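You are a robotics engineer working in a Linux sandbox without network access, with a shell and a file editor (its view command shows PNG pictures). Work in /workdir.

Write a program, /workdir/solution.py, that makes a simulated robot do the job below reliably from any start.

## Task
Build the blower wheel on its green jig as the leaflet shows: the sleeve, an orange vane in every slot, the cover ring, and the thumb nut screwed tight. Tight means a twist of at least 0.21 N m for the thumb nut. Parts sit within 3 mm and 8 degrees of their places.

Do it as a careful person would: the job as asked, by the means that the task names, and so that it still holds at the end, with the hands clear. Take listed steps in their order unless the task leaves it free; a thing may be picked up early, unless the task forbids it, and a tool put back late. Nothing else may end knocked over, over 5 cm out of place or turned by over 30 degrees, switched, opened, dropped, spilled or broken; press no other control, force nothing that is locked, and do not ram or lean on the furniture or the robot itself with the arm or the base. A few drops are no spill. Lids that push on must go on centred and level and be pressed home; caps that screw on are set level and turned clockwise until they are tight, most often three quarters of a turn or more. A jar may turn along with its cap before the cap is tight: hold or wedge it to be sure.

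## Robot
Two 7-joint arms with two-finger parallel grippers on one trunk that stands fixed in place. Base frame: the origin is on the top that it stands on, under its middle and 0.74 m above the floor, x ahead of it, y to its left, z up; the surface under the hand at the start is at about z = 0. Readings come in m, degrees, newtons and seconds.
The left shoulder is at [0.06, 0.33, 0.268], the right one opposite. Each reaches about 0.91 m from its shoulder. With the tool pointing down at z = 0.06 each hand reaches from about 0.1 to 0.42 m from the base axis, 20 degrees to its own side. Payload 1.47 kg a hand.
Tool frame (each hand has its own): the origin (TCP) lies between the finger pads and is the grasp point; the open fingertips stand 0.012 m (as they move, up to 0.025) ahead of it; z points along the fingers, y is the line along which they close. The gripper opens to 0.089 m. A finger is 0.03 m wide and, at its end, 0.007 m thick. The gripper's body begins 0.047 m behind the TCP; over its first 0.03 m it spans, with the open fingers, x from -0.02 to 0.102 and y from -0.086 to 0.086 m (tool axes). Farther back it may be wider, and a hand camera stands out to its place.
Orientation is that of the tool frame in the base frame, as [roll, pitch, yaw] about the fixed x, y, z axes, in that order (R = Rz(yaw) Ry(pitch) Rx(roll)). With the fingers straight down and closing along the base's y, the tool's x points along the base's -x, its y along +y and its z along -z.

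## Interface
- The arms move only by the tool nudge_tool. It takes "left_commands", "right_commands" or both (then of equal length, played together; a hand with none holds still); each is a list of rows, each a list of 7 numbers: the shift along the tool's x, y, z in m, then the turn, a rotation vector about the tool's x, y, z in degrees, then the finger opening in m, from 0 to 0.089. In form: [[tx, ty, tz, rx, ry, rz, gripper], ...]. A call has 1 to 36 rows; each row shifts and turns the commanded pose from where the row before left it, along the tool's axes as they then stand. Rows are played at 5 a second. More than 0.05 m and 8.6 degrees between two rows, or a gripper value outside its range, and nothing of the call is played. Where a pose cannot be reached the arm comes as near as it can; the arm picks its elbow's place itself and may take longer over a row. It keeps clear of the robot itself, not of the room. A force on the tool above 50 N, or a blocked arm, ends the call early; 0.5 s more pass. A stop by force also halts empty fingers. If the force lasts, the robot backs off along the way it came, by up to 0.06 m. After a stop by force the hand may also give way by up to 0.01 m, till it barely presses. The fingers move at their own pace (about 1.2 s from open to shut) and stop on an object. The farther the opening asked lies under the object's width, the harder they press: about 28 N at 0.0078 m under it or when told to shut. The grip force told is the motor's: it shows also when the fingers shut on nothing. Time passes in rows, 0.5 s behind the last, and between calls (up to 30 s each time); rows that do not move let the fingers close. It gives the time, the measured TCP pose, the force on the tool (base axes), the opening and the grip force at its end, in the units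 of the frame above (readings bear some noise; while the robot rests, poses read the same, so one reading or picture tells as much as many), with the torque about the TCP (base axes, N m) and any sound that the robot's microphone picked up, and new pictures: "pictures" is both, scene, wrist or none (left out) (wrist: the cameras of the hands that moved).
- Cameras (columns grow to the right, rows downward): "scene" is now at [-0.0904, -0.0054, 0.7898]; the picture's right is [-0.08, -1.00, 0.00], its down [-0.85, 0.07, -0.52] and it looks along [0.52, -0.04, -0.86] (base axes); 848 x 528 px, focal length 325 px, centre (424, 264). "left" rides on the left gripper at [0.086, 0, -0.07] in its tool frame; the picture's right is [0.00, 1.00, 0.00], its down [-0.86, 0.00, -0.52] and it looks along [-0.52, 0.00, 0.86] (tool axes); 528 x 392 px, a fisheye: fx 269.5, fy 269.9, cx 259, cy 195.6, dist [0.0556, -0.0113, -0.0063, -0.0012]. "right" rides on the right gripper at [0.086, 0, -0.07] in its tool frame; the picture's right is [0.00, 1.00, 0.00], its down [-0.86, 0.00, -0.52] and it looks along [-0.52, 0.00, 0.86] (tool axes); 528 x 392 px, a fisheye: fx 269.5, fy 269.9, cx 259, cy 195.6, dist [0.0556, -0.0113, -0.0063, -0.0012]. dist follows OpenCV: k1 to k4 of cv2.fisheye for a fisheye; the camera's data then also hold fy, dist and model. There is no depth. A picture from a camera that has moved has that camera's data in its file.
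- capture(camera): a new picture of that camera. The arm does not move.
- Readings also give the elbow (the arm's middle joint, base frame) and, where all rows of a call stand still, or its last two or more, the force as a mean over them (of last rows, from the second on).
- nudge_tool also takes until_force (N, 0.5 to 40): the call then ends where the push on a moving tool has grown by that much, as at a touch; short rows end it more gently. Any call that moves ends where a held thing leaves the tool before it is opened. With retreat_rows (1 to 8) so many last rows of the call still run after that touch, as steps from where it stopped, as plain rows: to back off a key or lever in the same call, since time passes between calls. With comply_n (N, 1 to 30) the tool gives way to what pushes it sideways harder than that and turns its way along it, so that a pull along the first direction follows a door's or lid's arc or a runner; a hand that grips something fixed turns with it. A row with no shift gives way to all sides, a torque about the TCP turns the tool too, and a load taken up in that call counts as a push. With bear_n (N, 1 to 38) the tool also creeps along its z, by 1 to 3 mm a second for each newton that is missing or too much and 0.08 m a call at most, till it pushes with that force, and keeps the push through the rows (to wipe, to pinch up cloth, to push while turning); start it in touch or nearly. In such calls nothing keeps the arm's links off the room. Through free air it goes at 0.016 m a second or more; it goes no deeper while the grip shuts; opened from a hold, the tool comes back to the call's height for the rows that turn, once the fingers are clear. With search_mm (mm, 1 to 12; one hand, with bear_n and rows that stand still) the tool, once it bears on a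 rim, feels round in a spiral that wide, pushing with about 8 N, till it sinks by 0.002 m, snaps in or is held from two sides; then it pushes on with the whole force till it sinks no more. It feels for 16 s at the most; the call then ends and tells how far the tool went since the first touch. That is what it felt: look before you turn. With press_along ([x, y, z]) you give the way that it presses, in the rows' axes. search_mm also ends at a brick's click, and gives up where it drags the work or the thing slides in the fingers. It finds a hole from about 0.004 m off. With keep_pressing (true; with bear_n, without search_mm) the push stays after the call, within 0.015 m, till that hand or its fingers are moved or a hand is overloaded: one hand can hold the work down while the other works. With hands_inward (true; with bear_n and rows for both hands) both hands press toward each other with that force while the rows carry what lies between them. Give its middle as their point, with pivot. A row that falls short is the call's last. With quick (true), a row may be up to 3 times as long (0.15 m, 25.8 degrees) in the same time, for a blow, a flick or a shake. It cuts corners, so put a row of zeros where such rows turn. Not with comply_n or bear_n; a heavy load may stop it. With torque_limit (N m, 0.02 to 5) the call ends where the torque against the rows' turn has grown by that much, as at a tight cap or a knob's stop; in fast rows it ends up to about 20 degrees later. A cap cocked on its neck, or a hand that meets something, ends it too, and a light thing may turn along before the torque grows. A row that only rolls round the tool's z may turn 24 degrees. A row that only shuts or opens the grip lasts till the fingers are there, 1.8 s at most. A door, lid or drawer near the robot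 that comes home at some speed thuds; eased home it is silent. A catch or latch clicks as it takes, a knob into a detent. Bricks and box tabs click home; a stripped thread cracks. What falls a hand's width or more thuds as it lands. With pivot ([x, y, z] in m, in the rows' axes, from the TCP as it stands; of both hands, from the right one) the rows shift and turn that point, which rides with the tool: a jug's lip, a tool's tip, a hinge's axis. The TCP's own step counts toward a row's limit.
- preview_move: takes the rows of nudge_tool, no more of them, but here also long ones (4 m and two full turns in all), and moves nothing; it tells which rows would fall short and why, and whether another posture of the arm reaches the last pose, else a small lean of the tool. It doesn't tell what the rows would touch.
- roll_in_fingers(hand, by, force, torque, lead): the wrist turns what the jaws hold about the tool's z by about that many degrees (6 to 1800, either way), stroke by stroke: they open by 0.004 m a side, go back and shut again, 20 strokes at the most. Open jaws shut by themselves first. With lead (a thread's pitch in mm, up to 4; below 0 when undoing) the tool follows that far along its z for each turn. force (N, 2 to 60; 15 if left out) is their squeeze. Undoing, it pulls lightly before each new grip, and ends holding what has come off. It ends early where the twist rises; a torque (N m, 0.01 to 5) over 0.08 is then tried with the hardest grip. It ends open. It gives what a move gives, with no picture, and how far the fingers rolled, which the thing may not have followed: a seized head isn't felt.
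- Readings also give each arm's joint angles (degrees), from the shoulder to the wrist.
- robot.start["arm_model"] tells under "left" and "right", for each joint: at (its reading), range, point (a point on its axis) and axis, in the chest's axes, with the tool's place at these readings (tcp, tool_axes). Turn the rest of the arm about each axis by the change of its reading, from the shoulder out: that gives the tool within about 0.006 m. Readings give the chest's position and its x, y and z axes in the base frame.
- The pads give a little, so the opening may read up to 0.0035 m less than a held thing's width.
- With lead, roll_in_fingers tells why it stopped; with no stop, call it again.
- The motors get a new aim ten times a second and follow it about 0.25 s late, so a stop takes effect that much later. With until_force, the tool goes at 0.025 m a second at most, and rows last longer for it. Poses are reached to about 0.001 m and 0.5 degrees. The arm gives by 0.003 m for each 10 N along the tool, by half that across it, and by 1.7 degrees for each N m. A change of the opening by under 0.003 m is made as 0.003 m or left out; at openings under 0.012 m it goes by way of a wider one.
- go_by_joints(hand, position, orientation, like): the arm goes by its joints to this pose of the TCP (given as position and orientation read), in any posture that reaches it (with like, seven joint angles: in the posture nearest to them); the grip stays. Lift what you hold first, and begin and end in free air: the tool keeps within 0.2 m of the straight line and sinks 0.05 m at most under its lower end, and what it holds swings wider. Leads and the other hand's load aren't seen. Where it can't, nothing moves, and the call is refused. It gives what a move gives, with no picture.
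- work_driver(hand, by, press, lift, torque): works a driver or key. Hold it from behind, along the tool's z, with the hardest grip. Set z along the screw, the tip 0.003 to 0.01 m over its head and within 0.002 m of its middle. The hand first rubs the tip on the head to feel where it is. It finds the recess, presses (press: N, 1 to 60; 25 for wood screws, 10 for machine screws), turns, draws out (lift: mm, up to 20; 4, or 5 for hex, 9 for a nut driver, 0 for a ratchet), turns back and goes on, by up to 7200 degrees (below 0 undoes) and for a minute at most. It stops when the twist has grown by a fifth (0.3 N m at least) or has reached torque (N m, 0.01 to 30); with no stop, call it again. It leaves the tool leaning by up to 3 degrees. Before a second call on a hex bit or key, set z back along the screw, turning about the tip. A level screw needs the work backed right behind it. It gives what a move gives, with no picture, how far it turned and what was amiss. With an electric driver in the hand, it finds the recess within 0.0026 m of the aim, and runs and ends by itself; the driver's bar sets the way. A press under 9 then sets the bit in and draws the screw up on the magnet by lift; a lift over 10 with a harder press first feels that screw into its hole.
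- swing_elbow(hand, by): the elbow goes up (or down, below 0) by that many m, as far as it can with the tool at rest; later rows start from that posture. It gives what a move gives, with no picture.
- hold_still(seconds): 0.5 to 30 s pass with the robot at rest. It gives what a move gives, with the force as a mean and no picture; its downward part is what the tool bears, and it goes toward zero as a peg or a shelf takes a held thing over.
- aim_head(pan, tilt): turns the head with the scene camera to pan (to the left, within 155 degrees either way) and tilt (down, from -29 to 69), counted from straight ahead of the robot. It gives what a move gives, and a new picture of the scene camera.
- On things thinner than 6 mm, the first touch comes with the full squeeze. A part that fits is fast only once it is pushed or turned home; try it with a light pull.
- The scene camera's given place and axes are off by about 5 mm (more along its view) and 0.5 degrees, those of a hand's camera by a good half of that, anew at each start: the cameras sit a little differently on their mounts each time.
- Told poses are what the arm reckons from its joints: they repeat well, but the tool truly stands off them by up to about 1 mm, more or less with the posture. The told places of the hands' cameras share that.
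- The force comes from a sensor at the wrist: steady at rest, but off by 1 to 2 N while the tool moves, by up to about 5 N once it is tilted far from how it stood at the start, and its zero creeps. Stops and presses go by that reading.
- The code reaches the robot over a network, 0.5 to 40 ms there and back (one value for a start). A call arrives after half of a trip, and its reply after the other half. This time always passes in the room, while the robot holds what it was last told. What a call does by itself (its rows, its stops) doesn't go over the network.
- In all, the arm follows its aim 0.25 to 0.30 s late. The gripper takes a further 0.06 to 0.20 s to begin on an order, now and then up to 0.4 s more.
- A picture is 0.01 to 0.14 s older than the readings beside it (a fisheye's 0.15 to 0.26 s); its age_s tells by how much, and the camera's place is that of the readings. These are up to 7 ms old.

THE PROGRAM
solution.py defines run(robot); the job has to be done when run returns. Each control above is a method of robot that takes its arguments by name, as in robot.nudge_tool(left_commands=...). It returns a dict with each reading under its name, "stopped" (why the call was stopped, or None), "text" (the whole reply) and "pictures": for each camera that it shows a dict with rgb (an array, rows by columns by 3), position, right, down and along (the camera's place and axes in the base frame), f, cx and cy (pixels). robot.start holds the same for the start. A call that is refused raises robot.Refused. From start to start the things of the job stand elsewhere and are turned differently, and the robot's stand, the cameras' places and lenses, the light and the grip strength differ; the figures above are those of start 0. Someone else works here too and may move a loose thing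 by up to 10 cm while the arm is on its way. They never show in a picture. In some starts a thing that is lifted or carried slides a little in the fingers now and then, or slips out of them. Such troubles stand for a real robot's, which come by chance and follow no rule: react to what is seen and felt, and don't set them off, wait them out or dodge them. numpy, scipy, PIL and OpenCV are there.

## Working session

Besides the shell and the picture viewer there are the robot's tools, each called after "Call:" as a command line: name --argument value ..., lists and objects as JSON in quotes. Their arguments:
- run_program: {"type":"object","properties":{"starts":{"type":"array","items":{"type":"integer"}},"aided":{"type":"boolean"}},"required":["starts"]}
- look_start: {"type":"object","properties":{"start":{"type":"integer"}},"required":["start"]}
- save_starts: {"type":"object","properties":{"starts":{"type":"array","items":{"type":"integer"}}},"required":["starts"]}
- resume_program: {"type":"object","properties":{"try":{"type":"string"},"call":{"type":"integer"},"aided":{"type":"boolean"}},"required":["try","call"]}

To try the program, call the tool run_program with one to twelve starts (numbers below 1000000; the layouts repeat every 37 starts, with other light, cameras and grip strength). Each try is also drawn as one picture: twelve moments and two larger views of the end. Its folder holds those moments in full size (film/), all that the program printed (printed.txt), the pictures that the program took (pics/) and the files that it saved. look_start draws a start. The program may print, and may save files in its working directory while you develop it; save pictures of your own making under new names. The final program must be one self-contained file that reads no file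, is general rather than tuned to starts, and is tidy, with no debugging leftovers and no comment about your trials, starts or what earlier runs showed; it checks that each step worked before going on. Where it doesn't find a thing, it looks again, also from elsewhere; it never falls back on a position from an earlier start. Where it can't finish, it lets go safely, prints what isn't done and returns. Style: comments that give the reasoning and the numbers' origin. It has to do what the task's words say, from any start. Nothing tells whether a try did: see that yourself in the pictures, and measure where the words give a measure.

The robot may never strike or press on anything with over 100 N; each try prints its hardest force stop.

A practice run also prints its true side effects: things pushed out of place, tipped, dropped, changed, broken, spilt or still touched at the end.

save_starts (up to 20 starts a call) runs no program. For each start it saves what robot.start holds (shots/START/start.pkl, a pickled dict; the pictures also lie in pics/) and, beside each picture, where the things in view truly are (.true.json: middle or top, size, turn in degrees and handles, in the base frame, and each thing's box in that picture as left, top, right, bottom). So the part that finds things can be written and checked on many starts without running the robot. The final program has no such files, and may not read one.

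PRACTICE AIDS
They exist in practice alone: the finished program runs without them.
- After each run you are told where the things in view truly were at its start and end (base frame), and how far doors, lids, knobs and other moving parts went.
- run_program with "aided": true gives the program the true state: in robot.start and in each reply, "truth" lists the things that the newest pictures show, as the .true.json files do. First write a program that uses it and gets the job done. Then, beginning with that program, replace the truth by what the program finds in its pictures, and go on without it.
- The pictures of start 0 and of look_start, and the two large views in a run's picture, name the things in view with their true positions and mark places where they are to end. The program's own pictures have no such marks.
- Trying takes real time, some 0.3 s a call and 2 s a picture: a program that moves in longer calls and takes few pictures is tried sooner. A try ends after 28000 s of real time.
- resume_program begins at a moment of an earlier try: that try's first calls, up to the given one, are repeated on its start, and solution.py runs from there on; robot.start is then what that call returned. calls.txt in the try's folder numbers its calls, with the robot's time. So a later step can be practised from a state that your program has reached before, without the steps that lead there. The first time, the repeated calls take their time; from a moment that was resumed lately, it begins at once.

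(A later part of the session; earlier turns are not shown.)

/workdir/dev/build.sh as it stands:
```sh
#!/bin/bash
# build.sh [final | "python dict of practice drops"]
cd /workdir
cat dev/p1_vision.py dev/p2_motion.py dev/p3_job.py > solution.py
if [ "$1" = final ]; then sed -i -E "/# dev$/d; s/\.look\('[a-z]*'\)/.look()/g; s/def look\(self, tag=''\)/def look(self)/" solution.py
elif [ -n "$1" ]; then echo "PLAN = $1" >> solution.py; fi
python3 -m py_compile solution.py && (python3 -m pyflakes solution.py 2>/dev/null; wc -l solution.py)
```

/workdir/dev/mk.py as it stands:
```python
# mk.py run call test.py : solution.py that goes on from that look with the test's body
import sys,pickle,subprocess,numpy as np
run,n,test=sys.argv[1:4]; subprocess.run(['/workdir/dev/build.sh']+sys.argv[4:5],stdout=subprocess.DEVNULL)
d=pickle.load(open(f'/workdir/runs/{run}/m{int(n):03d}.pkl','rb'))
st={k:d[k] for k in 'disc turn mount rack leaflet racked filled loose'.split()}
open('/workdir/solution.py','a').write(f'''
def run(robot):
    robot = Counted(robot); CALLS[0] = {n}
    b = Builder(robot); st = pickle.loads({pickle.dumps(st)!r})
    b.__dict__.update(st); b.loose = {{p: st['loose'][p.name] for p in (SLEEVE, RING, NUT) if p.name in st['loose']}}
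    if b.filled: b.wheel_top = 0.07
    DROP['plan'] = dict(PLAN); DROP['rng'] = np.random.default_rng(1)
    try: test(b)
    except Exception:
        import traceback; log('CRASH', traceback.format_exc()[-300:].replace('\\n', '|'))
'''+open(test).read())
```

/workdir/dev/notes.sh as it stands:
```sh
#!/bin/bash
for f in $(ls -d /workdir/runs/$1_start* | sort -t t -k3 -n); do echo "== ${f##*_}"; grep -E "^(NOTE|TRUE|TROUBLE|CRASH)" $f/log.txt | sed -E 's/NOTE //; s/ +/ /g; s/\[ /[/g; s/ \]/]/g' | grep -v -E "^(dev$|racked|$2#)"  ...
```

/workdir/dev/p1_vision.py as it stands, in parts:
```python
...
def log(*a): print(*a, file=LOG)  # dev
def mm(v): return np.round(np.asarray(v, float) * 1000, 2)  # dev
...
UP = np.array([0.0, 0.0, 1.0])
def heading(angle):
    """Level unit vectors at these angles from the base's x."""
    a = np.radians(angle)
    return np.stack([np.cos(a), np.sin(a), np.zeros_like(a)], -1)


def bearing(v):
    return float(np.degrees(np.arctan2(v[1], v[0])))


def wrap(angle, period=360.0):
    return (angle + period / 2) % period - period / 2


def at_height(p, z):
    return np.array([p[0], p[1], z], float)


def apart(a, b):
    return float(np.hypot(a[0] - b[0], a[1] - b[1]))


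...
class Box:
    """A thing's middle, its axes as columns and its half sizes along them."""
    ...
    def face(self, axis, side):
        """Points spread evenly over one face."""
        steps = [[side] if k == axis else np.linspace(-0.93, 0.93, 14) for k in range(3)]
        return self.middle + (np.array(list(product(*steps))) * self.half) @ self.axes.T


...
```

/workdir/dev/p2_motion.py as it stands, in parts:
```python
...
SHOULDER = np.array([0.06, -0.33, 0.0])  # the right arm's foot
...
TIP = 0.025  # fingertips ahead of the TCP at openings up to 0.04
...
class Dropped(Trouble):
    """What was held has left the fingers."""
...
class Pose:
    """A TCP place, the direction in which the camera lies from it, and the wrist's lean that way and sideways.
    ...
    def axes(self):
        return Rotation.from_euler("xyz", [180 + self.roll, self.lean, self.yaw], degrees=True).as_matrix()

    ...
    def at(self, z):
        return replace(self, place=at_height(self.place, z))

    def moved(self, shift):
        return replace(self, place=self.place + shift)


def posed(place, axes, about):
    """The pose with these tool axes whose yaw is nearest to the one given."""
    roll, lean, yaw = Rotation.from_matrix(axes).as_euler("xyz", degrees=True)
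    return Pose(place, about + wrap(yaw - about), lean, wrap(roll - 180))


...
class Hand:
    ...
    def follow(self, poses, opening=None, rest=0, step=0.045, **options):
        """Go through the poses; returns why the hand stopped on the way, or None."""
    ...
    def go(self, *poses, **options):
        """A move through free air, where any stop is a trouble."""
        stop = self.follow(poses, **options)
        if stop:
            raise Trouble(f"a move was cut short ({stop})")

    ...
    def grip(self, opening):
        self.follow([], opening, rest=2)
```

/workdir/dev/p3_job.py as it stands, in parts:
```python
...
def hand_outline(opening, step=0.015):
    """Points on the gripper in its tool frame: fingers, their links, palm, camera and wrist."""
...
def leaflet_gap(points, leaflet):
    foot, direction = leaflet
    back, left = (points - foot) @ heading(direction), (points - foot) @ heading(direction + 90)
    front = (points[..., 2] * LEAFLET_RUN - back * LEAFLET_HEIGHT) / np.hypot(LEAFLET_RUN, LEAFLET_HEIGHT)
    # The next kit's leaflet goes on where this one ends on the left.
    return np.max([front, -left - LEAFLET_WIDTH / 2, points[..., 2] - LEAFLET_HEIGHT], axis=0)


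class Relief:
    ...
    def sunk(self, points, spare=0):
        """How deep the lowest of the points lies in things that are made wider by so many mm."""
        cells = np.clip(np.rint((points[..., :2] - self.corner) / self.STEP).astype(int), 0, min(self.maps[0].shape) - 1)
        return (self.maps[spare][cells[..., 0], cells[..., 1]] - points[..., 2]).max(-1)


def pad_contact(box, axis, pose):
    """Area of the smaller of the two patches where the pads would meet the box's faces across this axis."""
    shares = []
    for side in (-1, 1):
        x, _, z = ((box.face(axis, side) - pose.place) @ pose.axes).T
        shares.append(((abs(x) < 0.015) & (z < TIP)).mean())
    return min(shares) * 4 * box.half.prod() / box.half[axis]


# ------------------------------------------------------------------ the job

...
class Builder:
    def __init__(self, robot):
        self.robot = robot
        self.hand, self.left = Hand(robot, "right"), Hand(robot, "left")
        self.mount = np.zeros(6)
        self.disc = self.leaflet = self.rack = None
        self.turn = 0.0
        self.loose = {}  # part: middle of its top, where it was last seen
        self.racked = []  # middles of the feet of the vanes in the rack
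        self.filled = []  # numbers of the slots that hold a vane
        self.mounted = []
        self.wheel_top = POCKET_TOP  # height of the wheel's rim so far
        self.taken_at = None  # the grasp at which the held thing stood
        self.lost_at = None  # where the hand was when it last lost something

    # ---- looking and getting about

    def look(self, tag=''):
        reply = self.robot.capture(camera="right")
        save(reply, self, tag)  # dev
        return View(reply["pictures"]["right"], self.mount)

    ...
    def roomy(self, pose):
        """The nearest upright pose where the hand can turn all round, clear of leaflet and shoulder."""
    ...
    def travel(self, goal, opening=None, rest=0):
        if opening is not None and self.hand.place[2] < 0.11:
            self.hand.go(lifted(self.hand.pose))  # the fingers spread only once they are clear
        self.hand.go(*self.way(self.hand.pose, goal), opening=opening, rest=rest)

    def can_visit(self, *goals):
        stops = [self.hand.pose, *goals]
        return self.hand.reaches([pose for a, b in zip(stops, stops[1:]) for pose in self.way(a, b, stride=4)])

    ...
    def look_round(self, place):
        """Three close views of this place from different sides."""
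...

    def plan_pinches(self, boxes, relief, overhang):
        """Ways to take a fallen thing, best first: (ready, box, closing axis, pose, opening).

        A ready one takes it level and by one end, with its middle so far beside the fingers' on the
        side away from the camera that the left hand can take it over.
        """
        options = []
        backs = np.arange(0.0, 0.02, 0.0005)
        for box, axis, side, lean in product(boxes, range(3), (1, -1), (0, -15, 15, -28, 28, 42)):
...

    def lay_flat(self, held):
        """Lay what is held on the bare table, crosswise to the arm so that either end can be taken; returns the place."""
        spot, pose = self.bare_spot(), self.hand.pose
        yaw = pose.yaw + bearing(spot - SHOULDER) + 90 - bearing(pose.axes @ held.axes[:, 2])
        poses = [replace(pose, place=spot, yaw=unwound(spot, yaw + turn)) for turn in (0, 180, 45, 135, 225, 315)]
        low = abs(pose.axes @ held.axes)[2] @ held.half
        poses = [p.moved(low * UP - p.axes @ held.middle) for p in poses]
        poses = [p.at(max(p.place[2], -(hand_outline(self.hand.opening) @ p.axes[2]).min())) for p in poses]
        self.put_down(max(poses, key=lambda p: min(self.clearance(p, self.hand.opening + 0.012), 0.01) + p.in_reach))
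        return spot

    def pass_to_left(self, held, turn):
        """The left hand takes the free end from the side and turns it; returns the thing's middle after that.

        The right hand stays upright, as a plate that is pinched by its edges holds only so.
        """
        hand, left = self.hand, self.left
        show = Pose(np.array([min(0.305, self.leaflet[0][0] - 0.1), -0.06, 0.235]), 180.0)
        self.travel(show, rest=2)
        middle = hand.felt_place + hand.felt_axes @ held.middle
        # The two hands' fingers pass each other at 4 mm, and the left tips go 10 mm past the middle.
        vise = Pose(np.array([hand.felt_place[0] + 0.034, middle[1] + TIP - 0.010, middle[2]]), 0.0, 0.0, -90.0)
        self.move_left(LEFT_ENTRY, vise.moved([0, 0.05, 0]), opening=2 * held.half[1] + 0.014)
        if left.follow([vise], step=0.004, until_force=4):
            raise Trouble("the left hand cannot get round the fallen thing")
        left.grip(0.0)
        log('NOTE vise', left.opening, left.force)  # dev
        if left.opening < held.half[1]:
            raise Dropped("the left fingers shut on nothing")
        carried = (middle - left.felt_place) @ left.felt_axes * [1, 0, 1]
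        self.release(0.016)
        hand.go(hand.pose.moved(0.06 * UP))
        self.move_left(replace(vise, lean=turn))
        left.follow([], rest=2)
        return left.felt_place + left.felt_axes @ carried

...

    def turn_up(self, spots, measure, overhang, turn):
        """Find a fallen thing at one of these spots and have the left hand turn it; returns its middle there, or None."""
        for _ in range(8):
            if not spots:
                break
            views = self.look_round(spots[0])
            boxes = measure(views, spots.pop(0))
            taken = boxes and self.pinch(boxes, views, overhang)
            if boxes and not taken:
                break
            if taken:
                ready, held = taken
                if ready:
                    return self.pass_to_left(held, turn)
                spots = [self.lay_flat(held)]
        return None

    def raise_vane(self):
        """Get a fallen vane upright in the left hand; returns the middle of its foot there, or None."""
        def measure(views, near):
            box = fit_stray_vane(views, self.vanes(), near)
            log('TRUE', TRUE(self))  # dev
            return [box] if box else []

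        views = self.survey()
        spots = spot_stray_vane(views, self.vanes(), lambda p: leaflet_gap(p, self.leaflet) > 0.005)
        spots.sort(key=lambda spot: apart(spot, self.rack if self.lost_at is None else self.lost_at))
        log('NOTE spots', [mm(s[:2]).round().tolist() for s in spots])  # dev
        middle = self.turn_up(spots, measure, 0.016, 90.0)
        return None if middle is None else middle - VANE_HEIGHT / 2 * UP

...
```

```bash
cd /workdir; cat > /tmp/pt.py <<'E'
# yaw offset, along, width, lean, back-off
TR=[(0,0.0,0.026,0,0),(0,-0.016,0.026,0,0),(0,0.028,0.026,0,0),(90,0.0,0.042,0,0),(90,0.012,0.042,0,0),(0,0.0,0.026,10,0),(0,0.0,0.026,25,0),(0,0.0,0.026,-25,0),(0,0.016,0.026,0,0.001),(180,0.016,0.026,0,0),(180,-0.016,0.026,0,0),(0,0.016,0.026,0,0)]
def test(b):
    hand=b.hand
    def where():
        b.look('t'); t=[t for t in LAST[0] if 'vane' in t['name'] and t['tilt']>30]
        return np.array(t[0]['centre']),t[0]['yaw']
    c,yaw=np.array([0.405,-0.349,0.001]),-149
    for dy,al,w,lean,back in TR:
        y=-59+wrap(yaw+90+59,180)+dy; op=w+0.008
        g=Pose(at_height(c,0.0)+al*heading(y),y,lean,0); g=g.moved(-0.025*g.axes[:,2]+0.015*np.sign(lean)*g.axes[:,0]*-1)
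        b.travel(g.moved(0.008*UP),op,rest=3); T0=hand.torque.copy(); F0=hand.force.copy()
        hand.follow([g.moved(-0.003*UP)],step=0.001,until_force=3)
        if back: hand.go(hand.pose.moved(back*UP))
        s=f"{(dy,al,w,lean,back)}: dz {mm(hand.felt_place[2]-g.place[2])} F {(hand.force-F0)[2]:.1f}"
        try:
            hand.follow([],0.0,rest=2)
            s+=f" | dz {mm(hand.felt_place[2]-g.place[2])} F {(hand.force-F0)[2]:.1f} op {hand.opening}"
            p=hand.pose; hand.go(p.moved(0.008*UP),step=0.004,rest=5); c2,_=where(); s+=f" | lifted {c2[2]}"
            if c2[2]>0.004: hand.go(p.moved(0.001*UP))
        except Dropped: s+=' dropped'
        hand.grip(op); hand.go(hand.pose.at(0.06))
        c0=c; c,yaw=where(); log('NOTE',s,mm(c-c0)[:2],yaw)
        if apart(c,[0.405,-0.349])>0.04: break
E
python3 dev/mk.py 024_start24 360 /tmp/pt.py
```

```text
(no output)
```

Call:
resume_program --try "024_start24" --call 360 --aided true

```text
start 24: the program ran to its end; ended at 950 s after 101 calls; force stops 0; side effects: none; picture: runs/028_start24/film.png
truly, at the start (base frame, m): orange vane middle [0.234, -0.363, 0.027], turned 0.0 degrees; orange vane middle [0.234, -0.401, 0.027], turned 0.0 degrees; orange vane middle [0.234, -0.439, 0.027], turned 0.0 degrees; orange vane middle [0.234, -0.477, 0.027], turned 0.0 degrees; orange vane middle [0.29, -0.363, 0.027], turned 0.0 degrees; orange vane middle [0.29, -0.401, 0.027], turned 0.0 degrees; orange vane middle [0.29, -0.439, 0.027], turned 0.0 degrees; orange vane middle [0.29, -0.477, 0.027], turned 0.0 degrees; orange vane middle [0.346, -0.363, 0.027], turned 0.0 degrees; orange vane middle [0.346, -0.401, 0.027], turned 0.0 degrees; orange vane middle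 [0.346, -0.439, 0.027], turned 0.0 degrees; orange vane middle [0.346, -0.477, 0.027], turned 0.0 degrees; spacer sleeve middle [0.388, -0.367, 0.021], turned -52.0 degrees; cover ring middle [0.347, -0.009, 0.009], turned -141.0 degrees; thumb nut middle [0.445, -0.387, 0.007], turned 106.0 degrees; leaflet middle [0.577, -0.141, 0.133], turned -92.0 degrees
truly, at the end (base frame, m): orange vane middle [0.304, -0.175, 0.046], turned 95.0 degrees; orange vane middle [0.404, -0.366, 0.001], turned -147.0 degrees; orange vane middle [0.274, -0.283, 0.046], turned -55.0 degrees; orange vane middle [0.333, -0.225, 0.046], turned 35.0 degrees; orange vane middle [0.303, -0.275, 0.046], turned -25.0 degrees; orange vane middle [0.325, -0.254, 0.046], turned 5.0 degrees; orange vane middle [0.325, -0.196, 0.046], turned 65.0 degrees; orange vane middle [0.246, -0.175, 0.046], turned -25.0 degrees; orange vane middle [0.275, -0.167, 0.046], turned 125.0 degrees; orange vane middle [0.224, -0.196, 0.046], turned 4.0 degrees; orange vane middle [0.217, -0.225, 0.046], turned 35.0 degrees; orange vane middle [0.224, -0.254, 0.046], turned 65.0 degrees; spacer sleeve middle [0.275, -0.225, 0.046], turned -26.0 degrees; cover ring middle [0.347, -0.009, 0.009], turned -141.0 degrees; thumb nut middle [0.45, -0.398, 0.007], turned 104.0 degrees; wheel disc middle [0.275, -0.225, 0.053], turned -90.0 degrees
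```

```bash
cd /workdir; dev/notes.sh 028 "spots|vise" 220
```

```text
== start24
(0, 0.0, 0.026, 0, 0): dz -0.3 F 0.6 | dz 1.2 F 4.5 op 0.0 dropped [-3. -1.] -149.0
(0, -0.016, 0.026, 0, 0): dz -0.2 F 0.5 | dz 1.2 F 4.5 op 0.0 dropped [-5. -3.] -149.0
(0, 0.028, 0.026, 0, 0): dz -0.4 F 0.3 | dz 1.2 F 3.8 op 0.0 dropped [-5. -1.] -147.0
(90, 0.0, 0.042, 0, 0): dz -2.0 F 0.4 dropped [-1. 2.] -147.0
(90, 0.012, 0.042, 0, 0): dz -2.0 F 0.3 dropped [12. -16.] -147.0
(0, 0.0, 0.026, 10, 0): dz 0.18 F 0.2 | dz 0.18 F 0.1 op 0.026 | lifted 0.009 [0. 0.] -147.0
(0, 0.0, 0.026, 25, 0): dz -0.3 F 0.5 | dz 0.3 F 2.1 op 0.026 | lifted 0.008 [0. 1.] -147.0
(0, 0.0, 0.026, -25, 0): dz -0.4 F 1.2 | dz 0.1 F 2.2 op 0.026 | lifted 0.008 [0. 1.] -147.0
(0, 0.016, 0.026, 0, 0.001): dz 0.5 F 0.0 | dz 1.2 F 2.4 op 0.0 dropped [-5. -4.] -147.0
(180, 0.016, 0.026, 0, 0): dz 12.6 F -13.3 | dz 12.7 F -14.4 op 0.0 | lifted 0.001 [0. 0.] -147.0
(180, -0.016, 0.026, 0, 0): dz -0.3 F 0.6 | dz 1.2 F 3.8 op 0.0 dropped [7. 5.] -147.0
(0, 0.016, 0.026, 0, 0): dz -0.3 F 0.9 | dz 1.1 F 5.2 op 0.0 dropped [-1. -1.] -147.0
```

```bash
cd /workdir; python3 - <<'E'
p='dev/p1_vision.py'; s=open(p).read()
s=s.replace('''        """Points spread evenly over one face."""
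        steps = [[side] if k == axis else np.linspace(-0.93, 0.93, 14) for k in range(3)]
        return self.middle + (np.array(list(product(*steps))) * self.half) @ self.axes.T''','''        """Points spread over one face, 0.5 mm apart."""
        steps = [[side * half] if k == axis else np.arange(0.00025 - half, half, 0.0005) for k, half in enumerate(self.half)]
        return self.middle + np.stack(np.meshgrid(*steps), -1).reshape(-1, 3) @ self.axes.T''')
open(p,'w').write(s)
p='dev/p3_job.py'; s=open(p).read()
a=s.index("def pad_contact("); b=s.index("# ------------------------------------------------------------------ the job")
s=s[:a]+'''def pad_contact(faces, pose):
    """Area in square mm of the smaller of the two patches where the pads would meet these faces."""
    x, _, z = np.moveaxis((faces - pose.place) @ pose.axes, -1, 0)
    return ((abs(x) < 0.015) & (z < TIP)).sum(1).min() / 4


def tip_lag(opening):
    """The fingers swing on links, so their tips stand back as they open (measured by touch)."""
    return np.interp(opening, (0.03, 0.036, 0.045, 0.06), (0.0, 0.0006, 0.0018, 0.004))


@dataclass(frozen=True)
class Turnover:
    """How a fallen thing is taken so that the left hand can get hold of its free end and turn it."""
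    leans: tuple  # of the right hand, toward the free end
    edge: float  # how far the right fingers' edge stands from the thing's middle, toward the free end
    turn: float


# Fingertips that stand flat on the table tend to ride over a 2 mm edge; their corners hold it.
VANE_TURNOVER = Turnover((-15, -24), -0.008, 90.0)


@dataclass(frozen=True)
class Pinch:
    """One way to take a fallen thing."""
    box: Box
    axis: int  # the box's axis along which the fingers close
    lean: float
    pose: Pose
    inward: np.ndarray  # the direction in which the fingers go in
    opening: float
    ready: bool  # whether the left hand can take it over as it is


def plan_pinches(boxes, turnover, relief, failed):
    """Ways to take a thing that is one of these boxes, best first; failed lists the kinds that did not hold."""
    options = []
    backs = np.arange(0.0, 0.02, 0.0005)
    for box, axis, side, lean in product(boxes, range(3), (1, -1), {*turnover.leans, -15, 15, 28, 42}):
        y = side * box.axes[:, axis]
        if abs(y[2]) > 0.65:
            continue
        x = np.cross(UP, y) / np.hypot(y[0], y[1])
        y = y if abs(y[2]) > 0.06 else np.cross(x, UP)  # less of a slope is the picture's error
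        inward = np.cross(x, y)
        axes = Rotation.from_rotvec(-np.radians(lean) * y).as_matrix() @ np.column_stack([x, y, inward])
        corner = np.array([0.015 if lean > 0 else -0.015, 0, TIP])  # the fingers' lowest
        base = posed(box.middle + 0.008 * inward - axes @ corner, axes, bearing(box.middle - SHOULDER))
        faces = np.array([box.face(axis, 1), box.face(axis, -1)])
        for spare, play in ((4, 0.012), (2, 0.008), (1, 0.005)):
            opening = 2 * box.half[axis] + play
            points = np.r_[hand_outline(opening, 0.003), hand_outline(2 * box.half[axis], 0.005)] @ axes.T
            for step in range(-11, 9):
                pose = base.moved((0.003 * step - turnover.edge) * x)
                clear = relief.sunk(pose.place + points - backs[:, None, None] * inward, spare) < 0.0003
                pose = pose.moved(-backs[clear.argmax()] * inward)
                contact = pad_contact(faces, pose) if clear.any() and pose.in_reach else 0
                if contact > 3:
                    ready = abs(box.axes[2, 1]) > 0.995 and axis == 0 and lean in turnover.leans and step == 0
                    cost = (abs(lean) / 60 + abs(y[2]) + abs(pose.winding) / 600 + 20 * abs(0.003 * step - turnover.edge)
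                            - min(contact / 20, 1) - spare / 4 - 3 * ready + 2 * failed.count((axis, lean)))
                    options.append((cost, Pinch(box, axis, lean, pose, inward, opening, ready)))
    return [pinch for _, pinch in sorted(options, key=lambda option: option[0])]


'''+s[b:]
a=s.index("    def plan_pinches(self"); b=s.index("    def lay_flat(")
s=s[:a]+'''    def reach_round(self, boxes, views, turnover):
        """Lower the open fingers round a fallen thing; returns the pinch that fitted in, or None."""
        hand = self.hand
        relief = self.relief(boxes[0].middle, views)
        # The picture tells its height less well than what it rests on does.
        rise = np.clip(relief.sunk(np.r_[boxes[0].face(1, 1), boxes[0].face(1, -1)]), -0.001, 0.001)
        boxes = [replace(box, middle=box.middle + rise * UP) for box in boxes]
        barred = []
        for pinch in plan_pinches(boxes, turnover, relief, self.failed_pinches)[:200]:
            pose, inward = pinch.pose, pinch.inward
            hover = pose.moved(-0.02 * inward)
            if (any(np.allclose(pose.axes, other.axes, atol=0.1) and apart(pose.place, other.place) < 0.005 for other in barred)
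                    or leaflet_gap(pose.place + hand_outline(pinch.opening) @ pose.axes.T, self.leaflet).min() < 0.005
                    or not self.can_visit(hover, pose, self.roomy(hover))):
                continue
            self.travel(hover, pinch.opening, rest=2)
            # Going 1.5 mm too far makes up for the picture's error, where nothing stops the fingers.
            hand.follow([pose.moved((0.0015 + tip_lag(pinch.opening)) * inward)], step=0.001, until_force=3)
            short = (pose.place - hand.felt_place) @ inward + tip_lag(pinch.opening)
            log('NOTE pinch', 'ready' * bool(pinch.ready), 'ax', pinch.axis, 'lean %.0f roll %.0f' % (pose.lean, pose.roll), 'op', mm(pinch.opening), 'short', mm(short), 'rise', mm(rise))  # dev
            faces = np.array([pinch.box.face(pinch.axis, side) for side in (1, -1)])
            if pad_contact(faces, pose.moved((0.001 - short) * inward)) > 2:
                return pinch
            hand.go(hover)
            barred.append(pose)
            if len(barred) > 4:
                break
        log('NOTE no pinch')  # dev
        return None

    def lift_pinched(self, pinch):
        """Shut the fingers and lift; returns the thing's box in the tool frame."""
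        hand, box = self.hand, pinch.box
        hand.grip(0.0)
        if abs(hand.opening - 2 * box.half[pinch.axis]) > 0.003:
            raise Dropped("the fingers did not get hold of it")
        self.taken_at = hand.pose
        held = Box((box.middle - hand.felt_place) @ hand.felt_axes * [1, 0, 1], hand.felt_axes.T @ box.axes, box.half)
        hand.go(hand.pose.moved(0.015 * UP), step=0.004)
        return held

'''+s[b:]
s=s.replace('''        """The left hand takes the free end from the side and turns it; returns the thing's middle after that.

        The right hand stays upright, as a plate that is pinched by its edges holds only so.
        """
        hand, left = self.hand, self.left
        show = Pose(np.array([min(0.305, self.leaflet[0][0] - 0.1), -0.06, 0.235]), 180.0)
        self.travel(show, rest=2)
        middle = hand.felt_place + hand.felt_axes @ held.middle
        # The two hands' fingers pass each other at 4 mm, and the left tips go 10 mm past the middle.
        vise = Pose(np.array([hand.felt_place[0] + 0.034, middle[1] + TIP - 0.010, middle[2]]), 0.0, 0.0, -90.0)
''','''        """The left hand takes the free end from the side and turns it; returns the thing's middle after that."""
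        hand, left = self.hand, self.left
        # Both arms reach this place over the bench, with the free end pointing ahead.
        self.travel(Pose(np.array([min(0.305, self.leaflet[0][0] - 0.1), -0.06, 0.235]), 180.0, lean), rest=2)
        middle = hand.felt_place + hand.felt_axes @ held.middle
        # The two hands' fingers pass each other at 4 mm, and the left tips go 10 mm past the middle.
        edge = (hand.felt_place + hand.felt_axes @ [-0.015, 0, 0.003])[0]
        vise = Pose(np.array([edge + 0.004 + 0.015, middle[1] + TIP - 0.010, middle[2]]), 0.0, 0.0, -90.0)
''').replace("def pass_to_left(self, held, turn):","def pass_to_left(self, held, lean, turn):")
a=s.index("    def turn_up("); b=s.index("    def raise_vane(")
s=s[:a]+'''    def turn_up(self, spots, measure, turnover):
        """Find a fallen thing at one of these spots and have the left hand turn it; returns its middle there, or None.

        Where it lies askew or hemmed in, it is first taken anyhow and laid on the bare table.
        """
        for _ in range(12):
            if not spots:
                break
            views = self.look_round(spots[0])
            boxes = measure(views, spots.pop(0))
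            if not boxes:
                continue
            pinch = self.reach_round(boxes, views, turnover)
            if pinch is None:
                break
            try:
                held = self.lift_pinched(pinch)
            except Dropped:
                log('NOTE pinch failed', self.hand.opening)  # dev
                self.failed_pinches.append((pinch.axis, pinch.lean))
                self.hand.grip(pinch.opening)
                self.taken_at, spots = None, [pinch.box.middle]
                continue
            if pinch.ready:
                return self.pass_to_left(held, pinch.lean, turnover.turn)
            spots = [self.lay_flat(held)]
        return None

'''+s[b:]
s=s.replace("self.turn_up(spots, measure, 0.016, 90.0)","self.turn_up(spots, measure, VANE_TURNOVER)")
s=s.replace("        self.lost_at = None  # where the hand was when it last lost something\n","        self.lost_at = None  # where the hand was when it last lost something\n        self.failed_pinches = []\n")
open(p,'w').write(s)
E
grep -n "def roomy" -A 12 dev/p3_job.py | tail -3
```

```text
193-        return Pose(place, pose.yaw)
194-
195-    def way(self, start, goal, stride=1):
```

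```bash
cd /workdir; ls; ls dev; wc -l dev/p*.py; cat dev/build.sh
```

```text
__pycache__
dev
pics
runs
shots
solution.py
start0
tab.py
build.sh
chk.py
crop.py
dl.py
e1.py
g1.py
g2.py
g3.py
geo.py
held.py
lib0.py
mk.py
mont.py
notes.sh
p1_v2.py
p1_vision.py
p2_motion.py
p3_job.py
p3_job_v1.py
p3_job_v2.py
rep.py
strays.py
t1.py
t2.py
t3.py
   477 dev/p1_v2.py
   576 dev/p1_vision.py
   161 dev/p2_motion.py
   703 dev/p3_job.py
   318 dev/p3_job_v1.py
   408 dev/p3_job_v2.py
  2643 total
#!/bin/bash
# build.sh [final | "python dict of practice drops"]
cd /workdir
cat dev/p1_vision.py dev/p2_motion.py dev/p3_job.py > solution.py
if [ "$1" = final ]; then sed -i -E "/# dev$/d; s/\.look\('[a-z]*'\)/.look()/g; s/def look\(self, tag=''\)/def look(self)/" solution.py
elif [ -n "$1" ]; then echo "PLAN = $1" >> solution.py; fi
python3 -m py_compile solution.py && (python3 -m pyflakes solution.py 2>/dev/null; wc -l solution.py)
```

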